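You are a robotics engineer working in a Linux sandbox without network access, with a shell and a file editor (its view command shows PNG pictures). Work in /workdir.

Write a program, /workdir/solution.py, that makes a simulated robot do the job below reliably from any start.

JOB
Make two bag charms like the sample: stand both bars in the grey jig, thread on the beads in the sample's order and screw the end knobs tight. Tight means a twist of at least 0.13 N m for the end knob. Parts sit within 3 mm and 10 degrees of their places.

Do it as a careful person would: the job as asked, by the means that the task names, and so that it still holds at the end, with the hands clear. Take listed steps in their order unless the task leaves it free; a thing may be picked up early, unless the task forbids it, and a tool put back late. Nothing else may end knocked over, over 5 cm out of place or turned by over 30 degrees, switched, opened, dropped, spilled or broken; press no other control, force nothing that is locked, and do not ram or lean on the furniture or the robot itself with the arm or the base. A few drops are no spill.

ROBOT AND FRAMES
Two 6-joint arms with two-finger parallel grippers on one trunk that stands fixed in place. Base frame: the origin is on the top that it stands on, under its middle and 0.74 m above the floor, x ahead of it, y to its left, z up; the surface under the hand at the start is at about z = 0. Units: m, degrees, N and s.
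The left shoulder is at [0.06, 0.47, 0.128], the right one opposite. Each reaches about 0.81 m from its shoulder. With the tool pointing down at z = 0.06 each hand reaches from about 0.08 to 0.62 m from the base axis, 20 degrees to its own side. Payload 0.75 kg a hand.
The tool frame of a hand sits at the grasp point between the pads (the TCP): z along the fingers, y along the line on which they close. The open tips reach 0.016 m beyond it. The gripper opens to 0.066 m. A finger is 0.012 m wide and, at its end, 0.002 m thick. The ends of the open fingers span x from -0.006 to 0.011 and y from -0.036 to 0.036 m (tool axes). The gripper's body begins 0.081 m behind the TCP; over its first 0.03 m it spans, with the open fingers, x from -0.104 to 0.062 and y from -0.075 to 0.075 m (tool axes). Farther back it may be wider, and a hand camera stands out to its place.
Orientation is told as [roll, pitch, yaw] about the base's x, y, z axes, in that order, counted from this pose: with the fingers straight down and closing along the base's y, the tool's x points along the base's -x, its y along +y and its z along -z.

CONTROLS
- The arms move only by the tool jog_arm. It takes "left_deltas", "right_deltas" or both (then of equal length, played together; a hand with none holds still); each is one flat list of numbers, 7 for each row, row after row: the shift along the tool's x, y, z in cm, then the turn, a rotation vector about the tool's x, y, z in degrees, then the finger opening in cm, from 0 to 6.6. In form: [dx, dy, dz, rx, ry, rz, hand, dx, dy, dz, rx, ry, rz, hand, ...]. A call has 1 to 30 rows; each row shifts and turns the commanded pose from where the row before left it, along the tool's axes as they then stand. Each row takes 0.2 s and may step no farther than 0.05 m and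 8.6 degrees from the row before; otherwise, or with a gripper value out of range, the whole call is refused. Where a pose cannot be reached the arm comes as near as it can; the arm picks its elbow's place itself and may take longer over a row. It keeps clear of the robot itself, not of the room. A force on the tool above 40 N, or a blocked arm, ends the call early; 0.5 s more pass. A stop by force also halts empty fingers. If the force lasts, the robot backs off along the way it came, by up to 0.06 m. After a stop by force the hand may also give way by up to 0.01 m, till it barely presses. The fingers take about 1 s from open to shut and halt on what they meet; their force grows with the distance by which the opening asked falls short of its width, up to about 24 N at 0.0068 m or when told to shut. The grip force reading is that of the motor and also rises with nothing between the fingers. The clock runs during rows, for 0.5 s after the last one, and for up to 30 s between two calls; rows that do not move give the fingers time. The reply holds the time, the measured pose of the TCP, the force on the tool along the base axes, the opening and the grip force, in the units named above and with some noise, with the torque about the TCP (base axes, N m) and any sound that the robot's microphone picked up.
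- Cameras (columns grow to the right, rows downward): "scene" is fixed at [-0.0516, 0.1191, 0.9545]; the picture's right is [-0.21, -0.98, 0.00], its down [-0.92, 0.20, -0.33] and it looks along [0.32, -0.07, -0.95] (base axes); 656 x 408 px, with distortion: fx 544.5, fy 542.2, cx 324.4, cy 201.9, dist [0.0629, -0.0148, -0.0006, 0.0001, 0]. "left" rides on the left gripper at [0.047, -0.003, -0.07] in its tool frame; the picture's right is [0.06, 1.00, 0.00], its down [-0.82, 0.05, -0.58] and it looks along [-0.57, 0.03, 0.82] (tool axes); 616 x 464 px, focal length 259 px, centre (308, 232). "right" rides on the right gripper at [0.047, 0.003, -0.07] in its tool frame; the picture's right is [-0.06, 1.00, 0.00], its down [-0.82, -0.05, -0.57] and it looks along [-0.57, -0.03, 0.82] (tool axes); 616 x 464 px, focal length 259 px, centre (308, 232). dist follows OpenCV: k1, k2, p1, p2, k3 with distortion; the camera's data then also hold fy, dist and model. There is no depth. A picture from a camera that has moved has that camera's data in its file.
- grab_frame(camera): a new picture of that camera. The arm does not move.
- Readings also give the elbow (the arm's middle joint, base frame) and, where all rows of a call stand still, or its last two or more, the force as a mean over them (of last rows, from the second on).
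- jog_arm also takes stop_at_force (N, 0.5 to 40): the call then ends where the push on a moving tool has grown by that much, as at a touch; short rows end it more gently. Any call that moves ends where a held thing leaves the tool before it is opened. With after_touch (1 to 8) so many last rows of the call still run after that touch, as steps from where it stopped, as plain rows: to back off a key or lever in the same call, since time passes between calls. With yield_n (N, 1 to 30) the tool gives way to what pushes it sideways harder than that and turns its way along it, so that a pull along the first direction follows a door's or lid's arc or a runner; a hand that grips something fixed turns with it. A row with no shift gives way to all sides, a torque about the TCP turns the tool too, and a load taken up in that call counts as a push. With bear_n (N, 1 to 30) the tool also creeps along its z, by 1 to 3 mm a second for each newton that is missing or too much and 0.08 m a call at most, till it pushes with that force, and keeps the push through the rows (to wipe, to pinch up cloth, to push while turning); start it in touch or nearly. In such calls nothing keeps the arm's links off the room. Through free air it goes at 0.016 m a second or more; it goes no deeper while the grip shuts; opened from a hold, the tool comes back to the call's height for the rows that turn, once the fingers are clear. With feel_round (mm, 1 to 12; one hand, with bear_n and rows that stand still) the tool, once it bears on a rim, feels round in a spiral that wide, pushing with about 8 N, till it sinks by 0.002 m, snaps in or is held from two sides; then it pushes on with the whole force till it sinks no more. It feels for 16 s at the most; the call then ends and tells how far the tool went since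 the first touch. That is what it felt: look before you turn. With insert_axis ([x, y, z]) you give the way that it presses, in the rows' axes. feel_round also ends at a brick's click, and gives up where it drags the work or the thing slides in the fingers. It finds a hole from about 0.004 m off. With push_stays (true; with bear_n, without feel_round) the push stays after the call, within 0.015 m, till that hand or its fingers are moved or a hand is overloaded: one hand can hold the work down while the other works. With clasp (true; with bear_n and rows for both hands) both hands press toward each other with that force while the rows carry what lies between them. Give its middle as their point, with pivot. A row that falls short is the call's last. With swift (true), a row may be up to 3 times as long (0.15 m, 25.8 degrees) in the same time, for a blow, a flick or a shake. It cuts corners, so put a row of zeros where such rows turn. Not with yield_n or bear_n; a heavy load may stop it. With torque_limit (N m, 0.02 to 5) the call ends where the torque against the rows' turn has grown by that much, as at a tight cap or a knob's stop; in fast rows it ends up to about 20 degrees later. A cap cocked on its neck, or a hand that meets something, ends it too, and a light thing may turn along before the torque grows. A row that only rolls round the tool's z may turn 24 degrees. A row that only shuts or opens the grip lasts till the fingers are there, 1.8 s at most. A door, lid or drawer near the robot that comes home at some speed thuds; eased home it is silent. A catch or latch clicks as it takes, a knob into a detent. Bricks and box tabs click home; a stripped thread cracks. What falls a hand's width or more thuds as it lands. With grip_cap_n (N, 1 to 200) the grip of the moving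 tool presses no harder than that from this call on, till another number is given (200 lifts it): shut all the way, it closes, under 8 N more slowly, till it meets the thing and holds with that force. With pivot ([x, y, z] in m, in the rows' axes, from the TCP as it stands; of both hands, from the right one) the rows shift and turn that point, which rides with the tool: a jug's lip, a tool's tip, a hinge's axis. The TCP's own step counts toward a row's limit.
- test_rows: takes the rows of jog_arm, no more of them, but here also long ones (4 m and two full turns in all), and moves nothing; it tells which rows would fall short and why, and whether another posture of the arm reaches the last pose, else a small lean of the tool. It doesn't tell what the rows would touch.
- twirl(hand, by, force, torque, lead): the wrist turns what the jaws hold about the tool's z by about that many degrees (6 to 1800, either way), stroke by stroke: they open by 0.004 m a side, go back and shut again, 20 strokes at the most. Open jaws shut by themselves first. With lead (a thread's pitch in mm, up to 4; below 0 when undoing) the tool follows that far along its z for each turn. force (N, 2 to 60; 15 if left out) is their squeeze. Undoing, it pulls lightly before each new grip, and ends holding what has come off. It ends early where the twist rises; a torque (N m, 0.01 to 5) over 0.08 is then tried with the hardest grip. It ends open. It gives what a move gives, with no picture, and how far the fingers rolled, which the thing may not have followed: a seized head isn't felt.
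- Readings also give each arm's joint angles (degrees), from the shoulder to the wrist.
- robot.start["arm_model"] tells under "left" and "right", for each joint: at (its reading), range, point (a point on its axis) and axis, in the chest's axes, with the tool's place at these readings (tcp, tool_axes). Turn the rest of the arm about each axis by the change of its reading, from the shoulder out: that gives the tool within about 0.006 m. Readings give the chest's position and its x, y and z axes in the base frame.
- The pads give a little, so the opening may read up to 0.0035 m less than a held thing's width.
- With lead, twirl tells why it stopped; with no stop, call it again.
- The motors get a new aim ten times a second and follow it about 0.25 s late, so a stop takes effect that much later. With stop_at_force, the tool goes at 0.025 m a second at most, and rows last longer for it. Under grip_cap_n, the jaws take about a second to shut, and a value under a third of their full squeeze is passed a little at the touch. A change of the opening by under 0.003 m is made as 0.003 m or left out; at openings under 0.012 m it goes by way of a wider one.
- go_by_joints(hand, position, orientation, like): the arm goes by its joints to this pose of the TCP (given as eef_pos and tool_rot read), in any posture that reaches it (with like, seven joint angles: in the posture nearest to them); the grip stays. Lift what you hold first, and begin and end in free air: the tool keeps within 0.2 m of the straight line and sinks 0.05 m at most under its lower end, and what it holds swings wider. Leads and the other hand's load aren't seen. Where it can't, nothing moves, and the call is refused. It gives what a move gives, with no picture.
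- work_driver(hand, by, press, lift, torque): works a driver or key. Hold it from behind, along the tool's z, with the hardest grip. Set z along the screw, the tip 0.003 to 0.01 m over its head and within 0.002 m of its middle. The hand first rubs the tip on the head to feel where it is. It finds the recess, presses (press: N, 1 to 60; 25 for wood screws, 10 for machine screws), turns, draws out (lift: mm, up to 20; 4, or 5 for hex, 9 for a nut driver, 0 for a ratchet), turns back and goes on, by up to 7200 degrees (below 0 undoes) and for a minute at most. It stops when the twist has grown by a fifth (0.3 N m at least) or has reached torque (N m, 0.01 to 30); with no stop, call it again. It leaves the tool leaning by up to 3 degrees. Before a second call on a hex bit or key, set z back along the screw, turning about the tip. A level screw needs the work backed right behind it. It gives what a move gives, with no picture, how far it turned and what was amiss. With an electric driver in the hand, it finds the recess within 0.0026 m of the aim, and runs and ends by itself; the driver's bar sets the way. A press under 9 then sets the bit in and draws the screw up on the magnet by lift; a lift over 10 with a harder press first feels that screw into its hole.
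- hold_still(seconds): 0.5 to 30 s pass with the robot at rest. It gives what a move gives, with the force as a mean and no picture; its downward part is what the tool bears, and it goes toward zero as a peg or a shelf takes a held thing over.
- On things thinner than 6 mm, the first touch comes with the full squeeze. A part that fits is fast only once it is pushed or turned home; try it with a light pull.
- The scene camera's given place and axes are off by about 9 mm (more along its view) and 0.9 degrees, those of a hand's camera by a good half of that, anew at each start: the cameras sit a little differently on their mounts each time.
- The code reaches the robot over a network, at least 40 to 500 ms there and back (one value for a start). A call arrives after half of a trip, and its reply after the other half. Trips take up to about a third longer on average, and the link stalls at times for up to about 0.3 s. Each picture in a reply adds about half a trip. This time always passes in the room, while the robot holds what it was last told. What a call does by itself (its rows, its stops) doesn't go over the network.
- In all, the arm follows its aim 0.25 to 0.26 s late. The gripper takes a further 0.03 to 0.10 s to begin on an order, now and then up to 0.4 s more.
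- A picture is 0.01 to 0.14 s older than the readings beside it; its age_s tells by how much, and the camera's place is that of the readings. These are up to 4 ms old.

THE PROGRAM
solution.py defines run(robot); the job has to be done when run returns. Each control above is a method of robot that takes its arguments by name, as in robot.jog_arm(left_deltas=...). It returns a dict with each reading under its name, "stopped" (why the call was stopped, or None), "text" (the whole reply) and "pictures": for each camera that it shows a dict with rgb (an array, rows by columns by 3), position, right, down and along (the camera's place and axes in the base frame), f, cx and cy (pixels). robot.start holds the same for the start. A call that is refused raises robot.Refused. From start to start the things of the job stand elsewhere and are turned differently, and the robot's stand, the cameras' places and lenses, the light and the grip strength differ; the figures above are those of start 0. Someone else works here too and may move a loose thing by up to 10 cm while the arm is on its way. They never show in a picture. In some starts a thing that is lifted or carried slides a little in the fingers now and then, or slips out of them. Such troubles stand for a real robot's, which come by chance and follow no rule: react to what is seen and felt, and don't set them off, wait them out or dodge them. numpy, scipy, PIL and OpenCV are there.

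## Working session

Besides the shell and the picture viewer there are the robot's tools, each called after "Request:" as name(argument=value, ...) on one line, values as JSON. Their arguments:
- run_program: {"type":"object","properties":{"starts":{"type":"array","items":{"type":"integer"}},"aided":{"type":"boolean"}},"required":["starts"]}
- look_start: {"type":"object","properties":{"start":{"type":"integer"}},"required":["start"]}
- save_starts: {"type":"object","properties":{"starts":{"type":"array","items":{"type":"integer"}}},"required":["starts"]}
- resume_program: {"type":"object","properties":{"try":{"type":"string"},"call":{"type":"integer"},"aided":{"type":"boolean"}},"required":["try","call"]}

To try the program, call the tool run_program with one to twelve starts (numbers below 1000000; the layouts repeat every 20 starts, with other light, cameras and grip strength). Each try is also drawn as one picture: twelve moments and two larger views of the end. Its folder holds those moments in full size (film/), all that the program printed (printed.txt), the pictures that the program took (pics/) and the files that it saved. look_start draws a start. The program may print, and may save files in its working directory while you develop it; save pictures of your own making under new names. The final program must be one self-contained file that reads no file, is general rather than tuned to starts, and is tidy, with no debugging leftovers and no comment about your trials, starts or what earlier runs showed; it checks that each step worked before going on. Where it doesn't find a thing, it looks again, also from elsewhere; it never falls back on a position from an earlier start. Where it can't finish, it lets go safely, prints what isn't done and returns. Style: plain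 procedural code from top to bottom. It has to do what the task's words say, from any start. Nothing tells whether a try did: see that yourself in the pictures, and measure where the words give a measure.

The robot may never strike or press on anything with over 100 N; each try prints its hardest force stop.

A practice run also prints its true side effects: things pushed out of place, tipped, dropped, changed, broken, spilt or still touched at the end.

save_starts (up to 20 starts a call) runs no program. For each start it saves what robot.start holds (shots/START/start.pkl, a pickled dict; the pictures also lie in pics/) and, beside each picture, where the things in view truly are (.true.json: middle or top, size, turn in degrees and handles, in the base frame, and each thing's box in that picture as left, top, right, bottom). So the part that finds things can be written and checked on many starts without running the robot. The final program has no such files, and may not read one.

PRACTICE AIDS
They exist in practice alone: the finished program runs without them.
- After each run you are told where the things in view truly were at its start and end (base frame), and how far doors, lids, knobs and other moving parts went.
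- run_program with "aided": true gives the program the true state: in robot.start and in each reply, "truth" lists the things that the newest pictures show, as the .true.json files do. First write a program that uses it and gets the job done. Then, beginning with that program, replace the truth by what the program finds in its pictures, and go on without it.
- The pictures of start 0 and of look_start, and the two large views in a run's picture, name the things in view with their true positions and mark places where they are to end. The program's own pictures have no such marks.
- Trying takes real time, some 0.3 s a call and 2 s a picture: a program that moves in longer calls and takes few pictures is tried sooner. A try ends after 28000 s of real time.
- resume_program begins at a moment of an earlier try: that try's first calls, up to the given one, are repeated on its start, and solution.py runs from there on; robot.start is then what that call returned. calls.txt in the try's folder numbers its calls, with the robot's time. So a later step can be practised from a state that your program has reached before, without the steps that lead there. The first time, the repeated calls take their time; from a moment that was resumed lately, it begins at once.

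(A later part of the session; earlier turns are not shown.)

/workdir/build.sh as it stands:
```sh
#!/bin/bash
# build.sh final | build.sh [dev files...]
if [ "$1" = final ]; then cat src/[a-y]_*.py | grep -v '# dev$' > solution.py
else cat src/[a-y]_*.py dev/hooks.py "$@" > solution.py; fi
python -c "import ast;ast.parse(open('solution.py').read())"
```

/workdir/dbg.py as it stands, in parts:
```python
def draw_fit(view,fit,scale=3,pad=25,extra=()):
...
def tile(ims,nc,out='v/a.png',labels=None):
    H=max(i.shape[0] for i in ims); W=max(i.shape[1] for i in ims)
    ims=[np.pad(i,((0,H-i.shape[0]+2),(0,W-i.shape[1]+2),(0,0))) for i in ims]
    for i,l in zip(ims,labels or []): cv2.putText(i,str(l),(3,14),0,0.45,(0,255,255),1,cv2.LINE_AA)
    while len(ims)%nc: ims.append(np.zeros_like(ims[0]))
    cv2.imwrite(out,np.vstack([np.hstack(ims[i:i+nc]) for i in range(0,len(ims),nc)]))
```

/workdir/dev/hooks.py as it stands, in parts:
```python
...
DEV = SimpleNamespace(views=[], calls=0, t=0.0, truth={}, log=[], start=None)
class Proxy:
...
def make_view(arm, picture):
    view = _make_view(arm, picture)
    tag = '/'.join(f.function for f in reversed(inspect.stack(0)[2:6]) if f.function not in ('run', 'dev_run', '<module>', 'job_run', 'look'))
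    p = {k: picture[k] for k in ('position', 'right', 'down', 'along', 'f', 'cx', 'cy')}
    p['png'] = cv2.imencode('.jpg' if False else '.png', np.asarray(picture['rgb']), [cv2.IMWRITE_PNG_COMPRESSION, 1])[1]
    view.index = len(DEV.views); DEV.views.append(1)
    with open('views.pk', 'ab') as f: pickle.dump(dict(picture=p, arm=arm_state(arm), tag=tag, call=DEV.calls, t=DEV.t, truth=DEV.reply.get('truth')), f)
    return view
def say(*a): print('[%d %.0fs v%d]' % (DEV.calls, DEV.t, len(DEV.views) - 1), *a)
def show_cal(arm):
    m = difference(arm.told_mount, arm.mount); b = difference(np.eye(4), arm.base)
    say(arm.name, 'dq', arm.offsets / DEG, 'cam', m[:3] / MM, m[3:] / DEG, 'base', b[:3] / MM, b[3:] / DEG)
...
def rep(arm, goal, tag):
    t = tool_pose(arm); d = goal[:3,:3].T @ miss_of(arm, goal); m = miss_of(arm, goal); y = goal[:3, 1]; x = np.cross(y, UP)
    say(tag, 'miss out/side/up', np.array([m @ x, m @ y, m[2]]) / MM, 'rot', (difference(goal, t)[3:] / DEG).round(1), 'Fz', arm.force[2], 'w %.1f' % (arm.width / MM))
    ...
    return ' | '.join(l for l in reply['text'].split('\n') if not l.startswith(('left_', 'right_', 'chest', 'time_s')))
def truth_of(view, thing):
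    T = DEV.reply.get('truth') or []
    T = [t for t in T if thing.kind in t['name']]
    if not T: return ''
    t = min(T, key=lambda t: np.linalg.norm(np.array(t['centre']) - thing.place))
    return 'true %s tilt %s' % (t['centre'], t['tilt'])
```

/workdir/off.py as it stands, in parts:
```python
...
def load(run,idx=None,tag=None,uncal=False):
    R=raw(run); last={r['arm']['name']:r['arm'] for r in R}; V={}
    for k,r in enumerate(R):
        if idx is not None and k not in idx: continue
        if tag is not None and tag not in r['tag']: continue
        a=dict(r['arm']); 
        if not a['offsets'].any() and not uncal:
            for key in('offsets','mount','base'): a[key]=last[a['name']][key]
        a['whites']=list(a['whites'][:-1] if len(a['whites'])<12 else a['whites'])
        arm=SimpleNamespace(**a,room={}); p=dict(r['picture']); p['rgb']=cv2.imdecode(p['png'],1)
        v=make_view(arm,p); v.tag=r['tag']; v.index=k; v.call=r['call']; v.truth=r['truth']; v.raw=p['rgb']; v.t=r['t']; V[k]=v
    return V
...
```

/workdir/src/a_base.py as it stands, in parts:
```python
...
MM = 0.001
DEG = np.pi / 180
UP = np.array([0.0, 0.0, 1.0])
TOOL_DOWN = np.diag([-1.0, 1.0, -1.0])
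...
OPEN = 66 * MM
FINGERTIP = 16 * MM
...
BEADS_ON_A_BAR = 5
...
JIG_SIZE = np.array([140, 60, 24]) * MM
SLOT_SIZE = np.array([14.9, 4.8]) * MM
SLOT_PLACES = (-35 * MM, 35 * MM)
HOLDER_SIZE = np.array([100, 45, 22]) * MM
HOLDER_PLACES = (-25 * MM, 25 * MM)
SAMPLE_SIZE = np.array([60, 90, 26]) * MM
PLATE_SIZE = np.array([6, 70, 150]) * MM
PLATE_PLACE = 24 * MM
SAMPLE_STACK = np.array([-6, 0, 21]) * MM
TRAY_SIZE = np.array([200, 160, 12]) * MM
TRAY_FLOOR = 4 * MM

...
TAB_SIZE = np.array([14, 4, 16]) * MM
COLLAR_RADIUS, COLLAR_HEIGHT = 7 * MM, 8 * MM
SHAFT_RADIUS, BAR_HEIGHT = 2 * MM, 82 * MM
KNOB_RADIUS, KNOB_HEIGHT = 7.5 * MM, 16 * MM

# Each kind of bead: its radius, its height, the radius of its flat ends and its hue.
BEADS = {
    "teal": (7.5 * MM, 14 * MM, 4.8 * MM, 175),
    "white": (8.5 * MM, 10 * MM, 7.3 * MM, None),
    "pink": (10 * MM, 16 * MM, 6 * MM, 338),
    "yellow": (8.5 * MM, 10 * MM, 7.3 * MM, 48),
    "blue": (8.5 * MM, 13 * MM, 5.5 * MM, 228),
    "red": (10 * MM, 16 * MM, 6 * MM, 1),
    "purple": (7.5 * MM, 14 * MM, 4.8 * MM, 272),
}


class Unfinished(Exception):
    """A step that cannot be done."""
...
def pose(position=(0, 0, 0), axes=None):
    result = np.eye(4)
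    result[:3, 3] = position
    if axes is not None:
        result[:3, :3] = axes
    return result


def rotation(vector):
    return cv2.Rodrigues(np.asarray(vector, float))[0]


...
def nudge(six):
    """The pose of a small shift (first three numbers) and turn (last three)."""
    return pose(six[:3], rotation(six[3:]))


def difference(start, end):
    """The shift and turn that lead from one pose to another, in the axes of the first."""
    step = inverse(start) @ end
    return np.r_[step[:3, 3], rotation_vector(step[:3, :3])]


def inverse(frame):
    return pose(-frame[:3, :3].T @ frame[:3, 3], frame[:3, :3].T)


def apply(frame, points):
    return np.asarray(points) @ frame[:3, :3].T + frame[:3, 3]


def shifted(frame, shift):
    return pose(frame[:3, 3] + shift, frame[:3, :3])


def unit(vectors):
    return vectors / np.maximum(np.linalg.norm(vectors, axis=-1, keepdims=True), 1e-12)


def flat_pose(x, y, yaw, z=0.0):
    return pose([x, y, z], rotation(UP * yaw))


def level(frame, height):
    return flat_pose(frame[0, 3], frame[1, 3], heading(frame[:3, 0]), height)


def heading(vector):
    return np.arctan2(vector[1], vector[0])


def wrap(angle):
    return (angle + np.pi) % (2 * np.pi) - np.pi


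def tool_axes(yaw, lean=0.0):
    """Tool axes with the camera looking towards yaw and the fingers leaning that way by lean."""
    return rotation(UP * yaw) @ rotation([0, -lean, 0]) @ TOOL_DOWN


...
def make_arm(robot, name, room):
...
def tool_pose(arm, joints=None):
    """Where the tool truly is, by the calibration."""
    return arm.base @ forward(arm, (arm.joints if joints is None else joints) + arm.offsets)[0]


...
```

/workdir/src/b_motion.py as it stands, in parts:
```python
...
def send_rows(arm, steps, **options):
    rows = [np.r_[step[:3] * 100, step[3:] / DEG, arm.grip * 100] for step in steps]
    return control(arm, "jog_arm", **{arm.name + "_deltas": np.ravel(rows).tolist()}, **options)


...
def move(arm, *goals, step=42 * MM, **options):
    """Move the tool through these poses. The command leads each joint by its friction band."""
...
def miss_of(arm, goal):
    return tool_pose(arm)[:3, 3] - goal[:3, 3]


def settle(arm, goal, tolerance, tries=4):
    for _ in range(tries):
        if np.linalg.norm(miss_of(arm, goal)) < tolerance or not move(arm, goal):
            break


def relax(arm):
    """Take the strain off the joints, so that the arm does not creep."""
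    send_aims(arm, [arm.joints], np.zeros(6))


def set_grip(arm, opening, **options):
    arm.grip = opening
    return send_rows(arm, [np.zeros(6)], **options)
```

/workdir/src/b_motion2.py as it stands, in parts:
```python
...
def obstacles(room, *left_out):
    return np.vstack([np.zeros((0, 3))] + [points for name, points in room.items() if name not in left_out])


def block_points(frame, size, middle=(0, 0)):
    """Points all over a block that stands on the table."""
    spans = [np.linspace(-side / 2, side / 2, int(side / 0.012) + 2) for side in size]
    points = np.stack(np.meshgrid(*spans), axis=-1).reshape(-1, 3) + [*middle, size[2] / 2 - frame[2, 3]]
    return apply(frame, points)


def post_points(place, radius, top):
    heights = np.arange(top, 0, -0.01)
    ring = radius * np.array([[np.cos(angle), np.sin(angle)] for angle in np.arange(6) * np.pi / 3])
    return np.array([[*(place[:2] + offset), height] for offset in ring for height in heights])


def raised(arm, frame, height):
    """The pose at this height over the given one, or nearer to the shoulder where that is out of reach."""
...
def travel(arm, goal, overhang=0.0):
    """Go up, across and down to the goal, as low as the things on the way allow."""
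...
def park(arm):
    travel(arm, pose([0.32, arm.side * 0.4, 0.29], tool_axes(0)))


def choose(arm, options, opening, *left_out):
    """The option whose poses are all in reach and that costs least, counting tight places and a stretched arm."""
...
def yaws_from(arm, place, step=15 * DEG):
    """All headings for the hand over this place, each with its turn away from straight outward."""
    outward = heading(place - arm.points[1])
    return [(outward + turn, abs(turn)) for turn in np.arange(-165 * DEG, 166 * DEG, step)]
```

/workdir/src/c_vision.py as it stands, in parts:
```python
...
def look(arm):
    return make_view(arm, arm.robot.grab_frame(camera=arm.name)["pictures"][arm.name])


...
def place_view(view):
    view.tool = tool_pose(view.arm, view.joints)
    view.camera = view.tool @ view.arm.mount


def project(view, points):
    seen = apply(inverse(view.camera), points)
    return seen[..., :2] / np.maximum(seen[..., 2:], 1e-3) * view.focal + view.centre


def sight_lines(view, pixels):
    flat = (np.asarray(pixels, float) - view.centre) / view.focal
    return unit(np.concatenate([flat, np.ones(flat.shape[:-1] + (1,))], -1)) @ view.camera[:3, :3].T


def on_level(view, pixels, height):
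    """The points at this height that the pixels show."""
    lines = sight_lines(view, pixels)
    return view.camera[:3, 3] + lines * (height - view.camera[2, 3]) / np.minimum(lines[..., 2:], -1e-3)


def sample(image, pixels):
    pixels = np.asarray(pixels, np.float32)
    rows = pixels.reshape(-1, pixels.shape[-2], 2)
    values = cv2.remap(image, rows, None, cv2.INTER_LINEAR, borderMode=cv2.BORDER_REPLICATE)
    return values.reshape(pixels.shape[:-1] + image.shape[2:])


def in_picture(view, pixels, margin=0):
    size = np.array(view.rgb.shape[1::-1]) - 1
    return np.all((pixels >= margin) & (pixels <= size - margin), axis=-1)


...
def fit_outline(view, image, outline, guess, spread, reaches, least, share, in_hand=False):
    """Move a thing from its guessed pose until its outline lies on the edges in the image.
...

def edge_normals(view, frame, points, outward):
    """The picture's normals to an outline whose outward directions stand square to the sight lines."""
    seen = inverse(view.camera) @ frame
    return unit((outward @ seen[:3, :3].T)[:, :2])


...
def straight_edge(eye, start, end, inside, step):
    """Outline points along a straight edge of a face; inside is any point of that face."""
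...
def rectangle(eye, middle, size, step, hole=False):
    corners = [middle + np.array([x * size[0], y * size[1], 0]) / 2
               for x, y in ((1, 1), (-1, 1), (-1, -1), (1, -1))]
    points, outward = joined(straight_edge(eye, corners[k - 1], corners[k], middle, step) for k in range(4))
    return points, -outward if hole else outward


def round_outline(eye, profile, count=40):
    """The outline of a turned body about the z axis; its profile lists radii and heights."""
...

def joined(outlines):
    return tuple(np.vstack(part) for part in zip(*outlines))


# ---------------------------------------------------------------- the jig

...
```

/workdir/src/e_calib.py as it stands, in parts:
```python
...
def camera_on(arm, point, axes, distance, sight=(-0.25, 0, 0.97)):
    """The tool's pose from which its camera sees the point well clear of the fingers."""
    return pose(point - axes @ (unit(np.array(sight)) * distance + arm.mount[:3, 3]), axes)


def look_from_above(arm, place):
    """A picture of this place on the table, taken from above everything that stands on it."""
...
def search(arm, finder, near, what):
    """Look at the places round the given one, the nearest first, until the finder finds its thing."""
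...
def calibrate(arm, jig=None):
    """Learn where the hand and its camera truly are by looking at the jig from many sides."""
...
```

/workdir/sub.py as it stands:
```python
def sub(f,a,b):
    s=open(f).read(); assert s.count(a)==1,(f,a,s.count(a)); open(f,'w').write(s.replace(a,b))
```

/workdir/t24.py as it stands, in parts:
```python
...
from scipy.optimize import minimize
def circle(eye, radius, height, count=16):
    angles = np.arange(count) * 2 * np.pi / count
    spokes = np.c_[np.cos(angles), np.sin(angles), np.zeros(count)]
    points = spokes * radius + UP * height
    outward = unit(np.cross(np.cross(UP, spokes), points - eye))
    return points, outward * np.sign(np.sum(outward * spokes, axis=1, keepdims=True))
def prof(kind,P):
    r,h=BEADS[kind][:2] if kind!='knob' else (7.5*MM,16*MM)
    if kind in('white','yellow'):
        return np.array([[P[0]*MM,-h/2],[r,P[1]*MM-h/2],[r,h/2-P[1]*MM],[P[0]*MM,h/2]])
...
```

```bash
cd /workdir && cp -r src src_bak1 && python - <<'E'
from sub import sub
s=open('src/c_vision.py').read()
s=s[:s.index('# ---------------------------------------------------------------- the jig')].rstrip()+'\n'
s=s.replace('''def joined(outlines):''','''def circle(eye, radius, height, count=16):
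    angles = np.arange(count) * 2 * np.pi / count
    spokes = np.c_[np.cos(angles), np.sin(angles), np.zeros(count)]
    points = spokes * radius + UP * height
    outward = unit(np.cross(np.cross(UP, spokes), points - eye))
    return points, outward * np.sign(np.sum(outward * spokes, axis=1, keepdims=True))


def joined(outlines):''')
s=s.replace('''def edge_normals(''','''def best_shift(view, outline, frame, shifts):
    """The frame moved by the shift that lays most of the outline on edges, and how well it does so."""
    points, outward = outline(apply(inverse(frame), view.camera[:3, 3]))
    normals = 1.2 * edge_normals(view, frame, points, outward)
    pixels = project(view, apply(frame, points) + shifts[:, None])
    change = np.linalg.norm(sample(view.rgb, pixels + normals) - sample(view.rgb, pixels - normals), axis=2)
    scores = np.mean(change / (change + 0.06), axis=1)
    return shifted(frame, shifts[scores.argmax()]), scores.max()


def edge_normals(''')
open('src/c_vision.py','w').write(s)
sub('src/a_base.py','''# Each kind of bead: its radius, its height, the radius of its flat ends and its hue.
BEADS = {
    "teal": (7.5 * MM, 14 * MM, 4.8 * MM, 175),
    "white": (8.5 * MM, 10 * MM, 7.3 * MM, None),
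    "pink": (10 * MM, 16 * MM, 6 * MM, 338),
    "yellow": (8.5 * MM, 10 * MM, 7.3 * MM, 48),
    "blue": (8.5 * MM, 13 * MM, 5.5 * MM, 228),
    "red": (10 * MM, 16 * MM, 6 * MM, 1),
    "purple": (7.5 * MM, 14 * MM, 4.8 * MM, 272),
}
''','''# Each kind of round thing: its radius, its height, the radius of its flat ends and its hue.
KINDS = {
    "teal": (7.3 * MM, 14 * MM, 5.6 * MM, 175),
    "white": (8.05 * MM, 10 * MM, 6.5 * MM, None),
    "pink": (9.7 * MM, 16 * MM, 5.7 * MM, 338),
    "yellow": (8.05 * MM, 10 * MM, 6.5 * MM, 50),
    "blue": (8.35 * MM, 13 * MM, 5.3 * MM, 228),
    "red": (9.7 * MM, 16 * MM, 5.7 * MM, 1),
    "purple": (7.3 * MM, 14 * MM, 5.6 * MM, 272),
    "knob": (7.55 * MM, 16 * MM, 7.55 * MM, 37),
}
BEADS = [kind for kind in KINDS if kind != "knob"]
BORE_RADIUS, COUNTERSINK = 2.5 * MM, 1.3 * MM
THREAD_START = 5.7 * MM
''')
sub('src/a_base.py','''KNOB_RADIUS, KNOB_HEIGHT = 7.5 * MM, 16 * MM
''','''BAR_GRIP = 41 * MM
''')
sub('src/a_base.py','TRAY_SIZE = np.array([200, 160, 12]) * MM\n','')
sub('src/b_motion.py','''        if np.linalg.norm(miss_of(arm, goal)) < tolerance or not move(arm, goal):''','''        if np.linalg.norm(miss_of(arm, goal) * [1, 1, 0.5]) < tolerance or not move(arm, goal):''')
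E
cat > src/d_things.py <<'E'


# ---------------------------------------------------------------- the jig, the holder and the sample

def warm_mask(view):
    return view.warmth > 0.2 * (view.rgb[..., 0] + view.rgb[..., 2]) + 0.03


def block_guesses(view, mask, size):
    """A pose for each patch of the mask that is about as large as a block of this size.

    A block's frame lies in the middle of its top.
    """
    mask = cv2.morphologyEx(mask.astype(np.uint8), cv2.MORPH_OPEN, np.ones((5, 5), np.uint8))
    guesses = []
    for contour in cv2.findContours(mask, cv2.RETR_EXTERNAL, cv2.CHAIN_APPROX_NONE)[0]:
        points = on_level(view, contour[:, 0], 0.7 * size[2])[:, :2]
        middle, sides, angle = cv2.minAreaRect((points / MM).astype(np.float32))
        short, long = np.sort(sides) * MM / np.sort(size[:2])
        near = np.linalg.norm(np.array(middle) * MM - view.camera[:2, 3]) < 0.45
        if near and 0.6 < short < 2 and 0.7 < long < 1.6:
            guesses += [flat_pose(*np.array(middle) * MM, (angle + turn) * DEG, size[2]) for turn in (0, 90)]
    return guesses


def fit_jig(view, guess, spread, reaches, slots=SLOT_PLACES):
    def outline(eye):
        holes = [rectangle(eye, np.array([x, 0, 0]), SLOT_SIZE, 2.4 * MM, hole=True) for x in slots]
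        return joined([rectangle(eye, np.zeros(3), JIG_SIZE, 3.5 * MM)] + holes)
    return fit_outline(view, np.dstack([view.warmth, 0.2 * view.grey]), outline, guess, spread, reaches, 0.008, 0.5)


def find_jig(view, spread, slots=SLOT_PLACES):
    """Find the jig anywhere in the picture by its bluish tint."""
    tint = cv2.GaussianBlur(view.warmth / (view.grey + 0.05), (0, 0), 1.5)
    fits = [fit_jig(view, guess @ nudge([0, 0, 0, roll * spread[3], 0, 0]), spread, (14, 8, 5, 3, 2, 2), slots)
            for limit in (-0.035, -0.06)
            for guess in block_guesses(view, (tint < limit) & (view.grey > 0.25), JIG_SIZE)
            for roll in (0, -1.5, 1.5)]
    best = max(fits, key=lambda fit: fit.good.sum(), default=None)
    return best if best is not None and best.score > 0.7 and best.good.mean() > 0.55 else None


def fit_block(view, size, guess, spread, reaches):
    def outline(eye):
        return rectangle(eye, np.zeros(3), size, 3 * MM)
    return fit_outline(view, view.warmth, outline, guess, spread, reaches, 0.02, 0.5)


def wooden_blocks(view, size):
    """Fits of a block of this size to each patch of wood in the picture, the best first."""
    spread = np.array([10 * MM, 10 * MM, 1.5 * MM, 0.5 * DEG, 0.5 * DEG, 20 * DEG])
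    fits = [fit_block(view, size, guess, spread, (12, 8, 5, 3, 2))
            for guess in block_guesses(view, warm_mask(view), size)]
    return sorted((fit for fit in fits if fit.shown.mean() > 0.85), key=lambda fit: -fit.score)


def find_holder(view):
    fits = wooden_blocks(view, HOLDER_SIZE)
    return level(fits[0].pose, HOLDER_SIZE[2]) if fits and fits[0].score > 0.72 else None


def find_sample(view):
    """The frame of the sample's foot, with x towards its dark back plate."""
    for fit in wooden_blocks(view, SAMPLE_SIZE):
        for turn in (0, np.pi):
            frame = level(fit.pose, SAMPLE_SIZE[2]) @ flat_pose(0, 0, turn)
            face = [[PLATE_PLACE, y * MM, z * MM] for y in (-28, -20, 20, 28) for z in range(15, 110, 10)]
            pixels = project(view, apply(frame, face))
            dark = (sample(view.grey, pixels) < 0.55) & (np.abs(sample(view.warmth, pixels)) < 0.08)
            if fit.score > 0.5 and dark.mean() > 0.8:
                return frame
    return None


# ---------------------------------------------------------------- bars

def bar_shows(view, slot, lowest):
    """Whether the picture shows a bar upright in this slot, from this height up."""
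    heights = np.linspace(lowest, BAR_HEIGHT - 3 * MM, 12)
    side = unit(np.cross(slot[:3, 3] - view.camera[:3, 3], UP))
    pixels = project(view, apply(slot, np.outer(heights, UP))[:, None] + np.outer(np.arange(-2, 3) * 0.7 * MM, side))
    golden = looks_like(sample(view.rgb, pixels), "knob", 25).any(axis=1)
    return golden.mean() > 0.6


def held_bar_outline(eye):
    """What the camera sees of a bar in the fingers: its tab's near end, its collar's near side and its tip."""
    near = np.sign(eye[0]) * TAB_SIZE[0] / 2
    corners = np.array([[near, side * TAB_SIZE[1] / 2, z] for side, z in
                        ((-1, -2 * MM), (-1, -TAB_SIZE[2]), (1, -TAB_SIZE[2]), (1, -2 * MM))])
    tab = [straight_edge(eye, *ends, corners.mean(axis=0), size)
           for ends, size in zip(zip(corners, corners[1:]), (2.5 * MM, 0.6 * MM, 2.5 * MM))]
    points, outward = circle(eye, COLLAR_RADIUS, 0.0, 36)
    front = (points[:, 0] / near > 0.4) & (np.abs(points[:, 1]) > 2.5 * MM)
    tip = [[SHAFT_RADIUS, BAR_HEIGHT - 12 * MM], [SHAFT_RADIUS, BAR_HEIGHT - 1 * MM], [1.2 * MM, BAR_HEIGHT]]
    top, top_outward = round_outline(eye, np.array(tip), 24)
    upper = top[:, 2] > BAR_HEIGHT - 2 * MM
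    return joined(tab + [(points[front], outward[front]), (top[upper], top_outward[upper])])


# ---------------------------------------------------------------- beads and knobs

def hue_of(colours):
    red, green, blue = np.moveaxis(colours, -1, 0)
    return np.degrees(np.arctan2(np.sqrt(3) * (green - blue), 2 * red - green - blue))


def coloured(colours):
    return np.ptp(colours, axis=-1) > 0.25 * colours.max(axis=-1) + 0.04


def looks_like(colours, kind, tolerance=14):
    if kind == "white":
        return ~coloured(colours)
    return coloured(colours) & (np.abs(wrap((hue_of(colours) - KINDS[kind][3]) * DEG)) < tolerance * DEG)


def kind_of(colour):
    """The kind of coloured thing whose hue is nearest to that of this colour."""
    return min((kind for kind in KINDS if kind != "white"),
               key=lambda kind: abs(wrap((hue_of(colour) - KINDS[kind][3]) * DEG)))


def read_stack(view, foot, count):
    """The kinds of so many beads that lie on one another from this point up, and how sure the least sure is."""
    found, sure = [], 1.0
    for _ in range(count):
        shares = {kind: side_share(view, foot, kind) for kind in BEADS}
        found.append(max(shares, key=shares.get))
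        sure = min(sure, shares[found[-1]])
        foot = foot + UP * KINDS[found[-1]][1]
    return found, min(sure, 2 * side_share(view, foot + UP * 2 * MM, "knob"))


def side_share(view, foot, kind):
    """How much of the near side of a thing that stands on this point has the colour of its kind."""
    radius, height = KINDS[kind][:2]
    facing = unit((view.camera[:3, 3] - foot) * [1, 1, 0])
    points = [foot + rotation(UP * turn) @ facing * 0.95 * radius + UP * rise * height
              for turn in np.radians([-40, -20, 0, 20, 40]) for rise in (0.45, 0.6, 0.75)]
    colours = sample(view.rgb, project(view, points))
    return np.mean(looks_like(colours, kind) & (colours.mean(axis=1) > (0.45 if kind == "white" else 0)))


def round_patches(view, mask):
    """The roundish patches of a mask that are about as large as a bead or a knob."""
    found = []
    for contour in cv2.findContours(mask.astype(np.uint8), cv2.RETR_EXTERNAL, cv2.CHAIN_APPROX_NONE)[0]:
        hull = cv2.convexHull(contour)
        moments = cv2.moments(hull)
        if moments["m00"] < 25 or cv2.contourArea(contour) < 0.6 * moments["m00"]:
            continue
        pixel = np.array([moments["m10"], moments["m01"]]) / moments["m00"]
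        distance = np.linalg.norm(on_level(view, pixel, 10 * MM) - view.camera[:3, 3])
        radii = np.linalg.norm(sight_lines(view, hull[:, 0]) - sight_lines(view, pixel), axis=1) * distance
        whole = np.all(in_picture(view, hull[:, 0], 1)) and sample(view.free, hull[:, 0]).min() > 0
        if whole and distance < 0.5 and 5.5 * MM < radii.max() < 13.5 * MM and radii.min() > 0.45 * radii.max():
            inside = np.argwhere(cv2.fillConvexPoly(np.zeros(mask.shape, np.uint8), hull, 1))
            around = sample(view.rgb, pixel + (hull[:, 0] - pixel) * 1.6)
            found.append(SimpleNamespace(pixel=pixel, colours=view.rgb[inside[:, 0], inside[:, 1]],
                                         around=np.median(around, axis=0)))
    return found


def things_in(view):
    """The beads and knobs that the picture shows, each with its kind and its pose."""
    ground = cv2.resize(cv2.medianBlur(np.uint8(np.clip(view.grey[::4, ::4], 0, 1) * 255), 25), view.grey.shape[::-1])
    bright = (view.grey > ground / 255 * 1.6) & (view.grey > 0.45)
    found = []
    for patch in round_patches(view, coloured(view.rgb) | bright):
        tinted = patch.colours[coloured(patch.colours)]
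        kind = kind_of(np.median(tinted, axis=0)) if len(tinted) > 0.2 * len(patch.colours) else "white"
        on_tray = patch.around.mean() < 0.58
        if not coloured(patch.around) and (on_tray or kind != "white"):
            floor = TRAY_FLOOR if on_tray and kind != "knob" else 0.0
            found.append(SimpleNamespace(kind=kind, pose=pose(on_level(view, patch.pixel, floor + KINDS[kind][1] / 2))))
    return found


def profile_of(kind):
    """Radii and heights along the side of a round thing, whose frame lies in its middle."""
    radius, height, end, _ = KINDS[kind]
    if kind == "knob":
        angles = np.linspace(0, np.pi / 2, 9)
        return np.vstack([[end, -height / 2], np.c_[radius * np.cos(angles), height / 2 + 7 * MM * (np.sin(angles) - 1)]])
    if height < 1.3 * radius:
        rounding = radius - end
        return np.array([[end, -height / 2], [radius, rounding - height / 2],
                         [radius, height / 2 - rounding], [end, height / 2]])
    shares = np.linspace(-1, 1, 15)
    return np.c_[np.sqrt(radius ** 2 - (radius ** 2 - end ** 2) * shares ** 2), shares * height / 2]


def outline_of(kind, bore=True):
    profile = profile_of(kind)

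    def outline(eye):
        parts = [round_outline(eye, profile)]
        if bore and kind != "knob" and abs(unit(eye)[2]) > 0.55:
            parts.append(circle(eye, BORE_RADIUS, np.sign(eye[2]) * (profile[-1, 1] - COUNTERSINK)))
        return joined(parts)
    return outline


def fit_round(view, kind, guess, shifts, spread, bore=True):
    """Fit a bead or a knob, starting from the best of these shifts; colour tells how much of it has its colour."""
    outline = outline_of(kind, bore)
    start, strength = best_shift(view, outline, guess, shifts)
    fit = fit_outline(view, view.rgb, outline, start, spread, (2.5, 2, 1.5), 0.012, 0.6, in_hand=True)
    middle = project(view, fit.pose[:3, 3])
    inner = middle + (fit.pixels[:40] - middle) * np.array([0.55, 0.8])[:, None, None]
    fit.colour = looks_like(sample(view.rgb, inner), kind).mean()
    fit.strength = strength
    return fit


def grid(first, first_reach, second, second_reach, step=0.6 * MM):
    """Shifts along two directions."""
    return np.array([first * a + second * b for a in np.arange(-first_reach, first_reach + step / 2, step)
                     for b in np.arange(-second_reach, second_reach + step / 2, step)])
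E
cat > src/g_job.py <<'E'


# ---------------------------------------------------------------- what stands where

def update_room(job):
    """Put everything that the hands must keep clear of into the room."""
    room = job.room
    room.clear()
    room["fixed"] = job.fixed
    room["sample"] = np.vstack([block_points(job.sample, SAMPLE_SIZE),
                                block_points(job.sample, PLATE_SIZE, (PLATE_PLACE, 0)),
                                post_points(apply(job.sample, SAMPLE_STACK), 10 * MM, 0.13)])
    room["jig"] = block_points(job.jig, JIG_SIZE)
    room["holder"] = block_points(job.holder, HOLDER_SIZE)
    for k in range(2):
        if job.in_holder[k]:
            room["waiting", k] = post_points(holder_slot(job, k)[:3, 3], 2 * MM, HOLDER_SIZE[2] + BAR_HEIGHT)
        if job.charms[k].standing:
            room["charm", k] = post_points(jig_slot(job, k)[:3, 3], 9 * MM, JIG_SIZE[2] + BAR_HEIGHT + 7 * MM)
    for thing in job.loose:
        room[id(thing)] = post_points(thing.pose[:3, 3], 8 * MM, thing.pose[2, 3] + 7 * MM)


def holder_slot(job, k):
    return job.holder @ pose([HOLDER_PLACES[k], 0, 0])


def jig_slot(job, k):
    return job.jig @ pose([SLOT_PLACES[k], 0, 0])


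def open_slots(job):
    return [place for place, charm in zip(SLOT_PLACES, job.charms) if not charm.standing]


def other_woodwork(views, known):
    """Points in the air that lie on wood in every picture that shows them, apart from the known things."""
    spans = np.arange(-0.05, 0.62, 0.012), np.arange(-0.56, 0.1, 0.012), np.arange(0.03, 0.175, 0.02)
    points = np.stack(np.meshgrid(*spans), axis=-1).reshape(-1, 3)
    wooden, bare = np.zeros(len(points)), np.zeros(len(points))
    for view in views:
        pixels = project(view, points)
        sight = unit(points - view.camera[:3, 3])
        shown = in_picture(view, pixels) & (sight[:, 2] < -0.45) & (sight @ view.camera[:3, 2] > 0)
        columns, rows = np.round(pixels[shown]).astype(int).T
        wood = cv2.dilate(np.uint8(view.warmth > 0.12), np.ones((5, 5), np.uint8))[rows, columns]
        wooden[shown] += view.free[rows, columns] * wood
        bare[shown] += view.free[rows, columns] * (1 - wood)
    solid = ((wooden >= 2) & (bare <= 0.2 * wooden)).reshape(-1, len(spans[2]))
    points = points[np.logical_and.accumulate(solid, axis=1).ravel()]
    return points[np.linalg.norm(points[:, None, :2] - np.array(known)[:, :2], axis=2).min(axis=1) > 0.085]


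def note_things(job, view):
    """Replace what is known of the beads and knobs in this picture's field by what it shows."""
    eye = view.camera[:3, 3]
    taken = obstacles(job.room, "jig", *map(id, job.loose))

    def plainly_seen(thing):
        place = thing.pose[:3, 3]
        pixel = project(view, place)
        beside = np.linalg.norm(np.cross(taken - eye, unit(place - eye)), axis=1)
        return (in_picture(view, pixel, 15) and sample(view.free, pixel + circle(eye, 10.0, 0)[0][:, :2]).min() > 0
                and unit(place - eye)[2] < -0.7 and beside[taken[:, 2] > 0.015].min() > 9 * MM)

    seen = [thing for thing in things_in(view) if plainly_seen(thing)]
    job.loose = seen + [thing for thing in job.loose if not plainly_seen(thing)
                        and all(np.linalg.norm(thing.pose[:3, 3] - new.pose[:3, 3]) > 15 * MM for new in seen)]
    update_room(job)


def read_sample(job):
    """Look at the sample from the front and name its beads from the bottom up."""
    arm = job.right
    foot = apply(job.sample, SAMPLE_STACK)
    arm.grip = OPEN
    for side in (0, 25 * DEG, -25 * DEG, 45 * DEG, -45 * DEG):
        options = []
        for lean in np.radians([0, 10, 20, 30]):
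            for slant in np.radians([45, 52, 60]):
                for distance in (0.15, 0.18, 0.22):
                    axes = tool_axes(heading(job.sample[:3, 0]) + side, lean)
                    sight = [-np.sin(slant - lean), 0, np.cos(slant - lean)]
                    options.append(SimpleNamespace(poses=[camera_on(arm, foot + UP * 0.03, axes, distance, sight)],
                                                   cost=abs(slant - 55 * DEG) * 3 + distance * 10 - lean))
        option = choose(arm, options, OPEN + 0.02)
        if option is None:
            continue
        travel(arm, option.poses[0])
        view = look(arm)
        order, sure = max((read_stack(view, foot + UP * rise * MM, BEADS_ON_A_BAR) for rise in (0, -2, 2, -4, 4)),
                          key=lambda reading: reading[1])
        say('sample', order, sure)  # dev
        if sure > 0.7:
            return order
    raise Unfinished("the beads of the sample cannot be made out")


def survey(job):
    """Calibrate the right arm, and find the things that stand up from the table."""
    arm = job.right
    job.jig, views = calibrate(arm)
    show_cal(arm)  # dev

    def remembering(finder):
        def find(view):
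            views.append(view)
            return finder(view)
        return find

    def first_seen(finder, place):
        seen = [frame for frame in map(finder, views) if frame is not None]
        return seen[-1][:3, 3] if seen else np.array(place)

    job.holder = search(arm, remembering(find_holder), first_seen(find_holder, [0.25, -0.17, 0]), "the bar holder")
    job.sample = search(arm, remembering(find_sample), first_seen(find_sample, [0.42, -0.05, 0]), "the sample")
    views += [look_from_above(arm, np.array([x, -0.3])) for x in (0.36, 0.18)]
    wood = other_woodwork(views, [job.holder[:3, 3], job.sample[:3, 3]])
    job.fixed = np.vstack([wood, post_points(np.zeros(3), 0.03, 0.5), post_points(np.zeros(3), 0.055, 0.08)])
    update_room(job)
    for view in views:
        note_things(job, view)
    say('wood', len(wood), show_loose(job))  # dev
    arm.room_floor = 0.02


def jig_in_place(job, view):
    """Measure the jig from close by. Its height is known, so what the picture says of it corrects the arm."""
    spread = np.array([4 * MM, 4 * MM, 1.5 * MM, 0.25 * DEG, 0.25 * DEG, 2 * DEG])
    fit = fit_jig(view, job.jig, spread, (8, 5, 3, 2, 2), open_slots(job))
    say('  jig %.2f n%d' % (fit.score, fit.good.sum()), difference(job.jig, fit.pose) * ([1000] * 3 + [57.3] * 3))  # dev
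    if fit.score < 0.6 or fit.good.sum() < 30:
        return False
    view.arm.base = shifted(view.arm.base, UP * (JIG_SIZE[2] - fit.pose[2, 3]))
    place_view(view)
    job.jig = level(fit.pose, JIG_SIZE[2])
    update_room(job)
    return True


def facing_like(frame, earlier):
    """A block's frame, turned by half a turn if that is nearer to how it stood."""
    return frame if frame[:3, 0] @ earlier[:3, 0] > 0 else frame @ flat_pose(0, 0, np.pi)


def find_jig_again(job, arm):
    spread = np.array([10 * MM, 10 * MM, 2 * MM, 0.5 * DEG, 0.5 * DEG, 10 * DEG])
    fit = search(arm, lambda view: find_jig(view, spread, open_slots(job)), job.jig[:3, 3], "the jig")
    job.jig = facing_like(level(fit.pose, JIG_SIZE[2]), job.jig)
    update_room(job)


# ---------------------------------------------------------------- standing the bars

def lower(arm, goal_at, heights):
    for height in heights:
        move(arm, goal_at(height))


def turn_from_outward(arm, frame):
    return abs(wrap(heading(frame[:3, 1]) - np.pi / 2 - heading(frame[:3, 3] - arm.points[1])))


def take_bar(job, arm):
    """Draw a bar out of the holder. Gives its pose in the tool's frame, or None."""
    picks = []
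    for k in np.flatnonzero(job.in_holder):
        options = []
        for turn in (0, np.pi):
            for cost, height in ((0, BAR_GRIP), (2, BAR_GRIP + 14 * MM)):
                grasp = holder_slot(job, k) @ pose([0, 0, height], tool_axes(turn))
                options.append(SimpleNamespace(cost=cost + 0.2 * turn_from_outward(arm, grasp), poses=[grasp],
                                               k=k, turn=turn, height=height))
        picks.append(choose(arm, options, 24 * MM, ("waiting", k), "holder"))
    pick = min((pick for pick in picks if pick is not None), key=lambda pick: pick.cost, default=None)
    if pick is None:
        raise Unfinished("no bar in the holder is within reach")

    def over_bar(rise):
        return holder_slot(job, pick.k) @ pose([0, 0, pick.height + rise], tool_axes(pick.turn))

    arm.grip = 24 * MM
    travel(arm, over_bar(120 * MM - pick.height))
    spread = np.array([4 * MM, 4 * MM, 1.5 * MM, 0.25 * DEG, 0.25 * DEG, 5 * DEG])
    for rise in (22 * MM, 5 * MM):
        view = look(arm)
        fit = fit_block(view, HOLDER_SIZE, job.holder, spread, (8, 5, 3, 2))
        say('holder %.2f' % fit.score, difference(job.holder, fit.pose) * ([1000] * 3 + [57.3] * 3), bar_shows(view, holder_slot(job, pick.k), 15 * MM))  # dev
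        if fit.score < 0.7:
            job.holder = facing_like(search(arm, find_holder, job.holder[:3, 3], "the bar holder"), job.holder)
            update_room(job)
            return None
        job.holder = level(fit.pose, fit.pose[2, 3])
        move(arm, over_bar(rise))
    move(arm, over_bar(0))
    settle(arm, over_bar(0), 1 * MM)
    rep(arm, over_bar(0), 'bar grasp')  # dev
    set_grip(arm, 0)
    if not 1.2 * MM < arm.width < 6 * MM:
        set_grip(arm, 24 * MM)
        return None
    held = inverse(tool_pose(arm)) @ holder_slot(job, pick.k)
    held[1, 3] = 0
    job.in_holder[pick.k] = False
    update_room(job)
    lower(arm, over_bar, (8 * MM, 20 * MM, 50 * MM))
    return measure_held_bar(look(arm), held)


def measure_held_bar(view, held):
    """The pose of the bar in the tool's frame, as the picture shows it, or None if the fingers are empty."""
    if view.grip < 1.2 * MM:
        return None
    guess = view.tool @ held
    guess, strength = best_shift(view, held_bar_outline, guess, grid(guess[:3, 2], 10 * MM, guess[:3, 0], 3 * MM))
    spread = np.array([1.5 * MM, 1 * MM, 2 * MM, 0.5 * DEG, 2 * DEG, 0.3 * DEG])
    fit = fit_outline(view, view.rgb, held_bar_outline, guess, spread, (3, 2, 1.5), 0.015, 0.6, in_hand=True)
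    say('  held bar %.2f %.2f w %.1f' % (fit.score, strength, view.grip / MM), difference(view.tool @ held, fit.pose) * ([1000] * 3 + [57.3] * 3), truth_in_hand(view, 'bar'))  # dev
    return held


def stand_bar(job, arm, held):
    """Put the held bar into a free slot of the jig. Tells whether it stands there."""
    for _ in range(6):
        options = []
        for k in range(2):
            for turn in (0, np.pi):
                goal = jig_slot(job, k) @ flat_pose(0, 0, turn) @ inverse(held)
                cost = 0.2 * turn_from_outward(arm, goal) + 3 * (1 - np.linalg.norm(goal[:3, 3] - arm.points[1]))
                if not job.charms[k].standing:
                    options.append(SimpleNamespace(cost=cost, poses=[goal, shifted(goal, UP * 0.06)], k=k, turn=turn))
        put = choose(arm, options, 24 * MM, "jig")
        if put is None:
            raise Unfinished("the jig's slot is out of reach")

        def over_slot(rise):
            return jig_slot(job, put.k) @ flat_pose(0, 0, put.turn, rise) @ inverse(held)

        travel(arm, over_slot(60 * MM), 45 * MM)
        if not jig_in_place(job, look(arm)):
            find_jig_again(job, arm)
            continue
        lower(arm, over_slot, (35 * MM, 26 * MM))
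        view = look(arm)
        held = measure_held_bar(view, held)
        if held is None:
            return False
        if not jig_in_place(job, view):
            continue
        lower(arm, over_slot, np.array([22, 19, 17, 14, 11]) * MM)
        rep(arm, over_slot(11 * MM), ' in')  # dev
        if miss_of(arm, over_slot(0))[2] > 13.5 * MM:
            send_rows(arm, [np.zeros(6)] * 3, bear_n=4, feel_round=3)
            arm.lead = np.zeros(6)
        else:
            lower(arm, over_slot, (5 * MM, -1 * MM))
        rep(arm, over_slot(0), 'bar in')  # dev
        if miss_of(arm, over_slot(0))[2] > 4 * MM:
            move(arm, shifted(tool_pose(arm), UP * 25 * MM))
            continue
        relax(arm)
        set_grip(arm, 24 * MM)
        move(arm, over_slot(10 * MM), raised(arm, over_slot(0), 0.14))
        job.charms[put.k].standing = True
        view = look(arm)
        jig_in_place(job, view)
        job.charms[put.k].standing = bar_shows(view, jig_slot(job, put.k), 15 * MM)
        say('STANDING', job.charms[put.k].standing)  # dev
        update_room(job)
        return job.charms[put.k].standing
    raise Unfinished("a bar does not go into its slot")


# ---------------------------------------------------------------- taking a bead or a knob

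def grasp_of(thing, axes):
    """The tool's pose at which the fingertips end a little above what the thing lies on."""
    lowest_corner = max(-11 * MM * axes[2, 0], 6 * MM * axes[2, 0])
    below_middle = KINDS[thing.kind][1] / 2 - 2.8 * MM - lowest_corner
    depth = FINGERTIP - min(below_middle, 5 * MM) / -axes[2, 2]
    return pose(thing.pose[:3, 3] - axes[:, 2] * depth, axes)


def opening_for(kind):
    return 2 * KINDS[kind][0] + 12 * MM


def still_there(view, thing, reach):
    """Measure a thing that lies within this reach of where it was seen."""
    spread = np.r_[3 * MM, 3 * MM, 1.2 * MM if thing.kind == "knob" else 0.3 * MM, [0.01 * DEG] * 3]
    fit = fit_round(view, thing.kind, thing.pose, grid(np.eye(3)[0], reach, np.eye(3)[1], reach), spread)
    say('  ', thing.kind, 'fit %.2f c%.2f s%.2f' % (fit.score, fit.colour, fit.strength), (fit.pose[:3, 3] - thing.pose[:3, 3]) / MM, truth_of(view, thing))  # dev
    if fit.score < 0.5 or fit.colour < 0.5:
        return False
    thing.pose = fit.pose
    return True


def pick_up(job, arm, thing, lean):
    """Take a bead or a knob. Gives its pose in the tool's frame, or None."""
    options = []
    for yaw, off in yaws_from(arm, thing.pose[:3, 3]):
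        grasp = grasp_of(thing, tool_axes(yaw, lean))
        options.append(SimpleNamespace(cost=0.3 * off, yaw=yaw, poses=[grasp, shifted(grasp, UP * 0.04)]))
    plan = choose(arm, options, opening_for(thing.kind), id(thing))
    if plan is None:
        return None

    def over_thing(rise):
        return shifted(grasp_of(thing, tool_axes(plan.yaw, lean)), UP * rise)

    arm.grip = opening_for(thing.kind)
    travel(arm, over_thing(45 * MM))
    for reach, rises in ((12 * MM, [14 * MM]), (4 * MM, [5 * MM, 0])):
        if not still_there(look(arm), thing, reach):
            move(arm, over_thing(45 * MM))
            return None
        lower(arm, over_thing, rises)
    settle(arm, over_thing(0), 1.2 * MM, 2)
    rep(arm, over_thing(0), ' grasp')  # dev
    view = look(arm)
    if not still_there(view, thing, 4 * MM) or np.abs(miss_of(arm, over_thing(0))).max() > 3 * MM:
        move(arm, over_thing(45 * MM))
        return None
    held = inverse(view.tool) @ pose(thing.pose[:3, 3], rotation(UP * plan.yaw))
    held[1, 3] = 0
    set_grip(arm, 0)
    job.loose.remove(thing)
    update_room(job)
    move(arm, over_thing(35 * MM))
    return measure_held(look(arm), thing.kind, held)


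def measure_held(view, kind, held):
    """The pose of a bead or a knob in the tool's frame, as the picture shows it, or None if it is gone."""
    if view.grip < 9 * MM:
        return None
    spread = np.array([0.4 * MM, 0.3 * MM, 1 * MM, 0.01 * DEG, 3 * DEG, 0.01 * DEG])
    fit = fit_round(view, kind, view.tool @ held, grid(UP, 9 * MM, view.tool[:3, 1], 0.6 * MM, 0.3 * MM), spread)
    say('  held %.2f c%.2f s%.2f w %.1f' % (fit.score, fit.colour, fit.strength, view.grip / MM), held[:3, 3] / MM, difference(view.tool @ held, fit.pose)[[0, 1, 2, 4]] * [1000, 1000, 1000, 57.3], truth_in_hand(view, kind))  # dev
    return held


def fetch(job, arm, kind, lean):
    """Find a thing of this kind and take it. Gives its pose in the tool's frame."""
    near = np.array([0.28, arm.side * 0.2, 0])

    def found(view):
        note_things(job, view)
        return next((thing for thing in job.loose if thing.kind == kind), None)

    thing = next((thing for thing in job.loose if thing.kind == kind), None)
    for _ in range(6):
        if thing is None:
            arm.grip = OPEN
            thing = search(arm, found, near, f"a {kind} part")
        held = pick_up(job, arm, thing, lean)
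        if held is not None:
            return held
        near = thing.pose[:3, 3]
        job.loose = [other for other in job.loose if other is not thing]
        thing = None
    raise Unfinished(f"a {kind} part cannot be picked up")


# ---------------------------------------------------------------- threading and screwing

def tip_of(job, k):
    return apply(jig_slot(job, k), [0, 0, BAR_HEIGHT])


def over_tip(job, k, kind, held, yaw, rise):
    """The tool's pose at which the held thing is upright, with its underside so far above the bar's tip."""
    return pose(tip_of(job, k) + UP * (KINDS[kind][1] / 2 + rise), rotation(UP * yaw)) @ inverse(held)


def threading_plan(job, arm, k, kind, grips):
    """The best heading for the hand at the bar, with the best of these ways to hold the thing."""
    options = [SimpleNamespace(cost=cost + 0.3 * off, yaw=yaw, lean=np.arcsin(-held[0, 2]),
                               poses=[over_tip(job, k, kind, held, yaw, rise) for rise in (28 * MM, -24 * MM)])
               for cost, held in grips for yaw, off in yaws_from(arm, tip_of(job, k))]
    plan = choose(arm, options, 30 * MM, ("charm", k), "jig")
    if plan is None:
        raise Unfinished("a bar is out of reach")
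    return plan


def plain_grip(lean=0.0):
    return pose([0, 0, 11 * MM], tool_axes(0, lean).T)


def set_on_bar(job, arm, k, kind, held, depths):
    """Lower the held thing over the bar's tip through these depths. Tells whether it is on the bar."""
    for attempt in range(6):
        yaw = threading_plan(job, arm, k, kind, [(0, held)]).yaw
        travel(arm, over_tip(job, k, kind, held, yaw, 26 * MM), 5 * MM)
        view = look(arm)
        in_place = jig_in_place(job, view)
        held = measure_held(view, kind, held)
        if held is None:
            return False
        if not in_place:
            find_jig_again(job, arm)
            continue
        say('  bar shows', bar_shows(view, jig_slot(job, k), 70 * MM))  # dev

        def goal(rise):
            return over_tip(job, k, kind, held, yaw, rise)

        lower(arm, goal, (12 * MM, 6 * MM))
        settle(arm, goal(5 * MM), 1 * MM, 3)
        rep(arm, goal(5 * MM), ' over')  # dev
        for depth in depths:
            move(arm, goal(-depth))
            rep(arm, goal(-depth), ' on %.0f' % (depth / MM))  # dev
            if miss_of(arm, goal(-depth))[2] > 4.5 * MM:
                break
        view = look(arm)
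        measure_held(view, kind, held)  # dev
        if miss_of(arm, goal(0))[2] < -0.6 * min(depths[-1], 6 * MM if kind == "knob" else 1):
            return True
        move(arm, shifted(tool_pose(arm), UP * 15 * MM))
    raise Unfinished(f"a {kind} part does not go onto its bar")


def thread_bead(job, k, kind):
    arm = job.left
    grips = [(2 * lean, plain_grip(lean)) for lean in np.radians([0, 10, 20, 30, 38])]
    held = fetch(job, arm, kind, threading_plan(job, arm, k, kind, grips).lean)
    if not set_on_bar(job, arm, k, kind, held, np.array([-1, 3, 7, 12, 20]) * MM):
        return
    set_grip(arm, opening_for(kind))
    move(arm, shifted(tool_pose(arm), UP * 40 * MM))
    view = look(arm)
    jig_in_place(job, view)
    height = COLLAR_HEIGHT + sum(KINDS[below][1] for below in job.charms[k].beads) + KINDS[kind][1] / 2
    fit = fit_round(view, kind, jig_slot(job, k) @ pose(UP * height), grid(UP, 3 * MM, view.tool[:3, 1], 1 * MM),
                    np.r_[[0.5 * MM] * 3, [0.01 * DEG] * 3], bore=False)
    say('THREADED', kind, 'fit %.2f c%.2f s%.2f' % (fit.score, fit.colour, fit.strength), difference(jig_slot(job, k) @ pose(UP * height), fit.pose)[:3] / MM)  # dev
    job.charms[k].beads.append(kind)


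def roll(arm, angle, **options):
    count = int(abs(angle) / (20 * DEG)) + 1
    return send_rows(arm, [np.r_[np.zeros(5), angle / count]] * count, **options)


def screw_knob(job, k):
    arm = job.right
    held = fetch(job, arm, "knob", 0.0)
    if not set_on_bar(job, arm, k, "knob", held, np.array([-1, 2, 5, 8.5]) * MM):
        return
    roll(arm, 100 * DEG - arm.joints[5])
    for stroke in range(14):
        relax(arm)
        set_grip(arm, 26 * MM)
        roll(arm, -100 * DEG - arm.joints[5])
        depth = THREAD_START + min(stroke * 0.4, 3) * MM

        def goal():
            return over_tip(job, k, "knob", plain_grip(), heading(tool_pose(arm)[:3, 1]) - np.pi / 2, -depth)

        if stroke == 0:
            jig_in_place(job, look(arm))
        settle(arm, goal(), 0.8 * MM)
        rep(arm, goal(), ' regrip')  # dev
        set_grip(arm, 0)
        for part in range(5):
            before = arm.joints[5]
            reply = roll(arm, 40 * DEG, torque_limit=0.2)
            m = miss_of(arm, goal()) / MM  # dev
            say('   stroke', stroke, 'roll %.1f' % (arm.joints[5] / DEG), 'Tz', reply[arm.name + '_torque'][2], m, 'w %.1f' % (arm.width / MM))  # dev
            if reply["stopped"] or reply[arm.name + '_torque'][2] > 0.22:
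                break
        else:
            continue
        break
    relax(arm)
    set_grip(arm, 30 * MM)
    move(arm, shifted(tool_pose(arm), UP * 0.035))
    look(arm)  # dev


# ---------------------------------------------------------------- the job

def make_charms(job):
    park(job.left)
    survey(job)
    order = read_sample(job)
    park(job.right)
    job.jig, views = calibrate(job.left, job.jig)
    show_cal(job.left)  # dev
    job.left.room_floor = 0.02
    park(job.left)
    for _ in range(8):
        if open_slots(job):
            held = take_bar(job, job.right)
            if held is not None:
                stand_bar(job, job.right, held)
    park(job.right)
    for view in views:
        note_things(job, view)
    beads = [thing.pose[:3, 3] for thing in job.loose if thing.kind != "knob"]
    job.left.grip = OPEN
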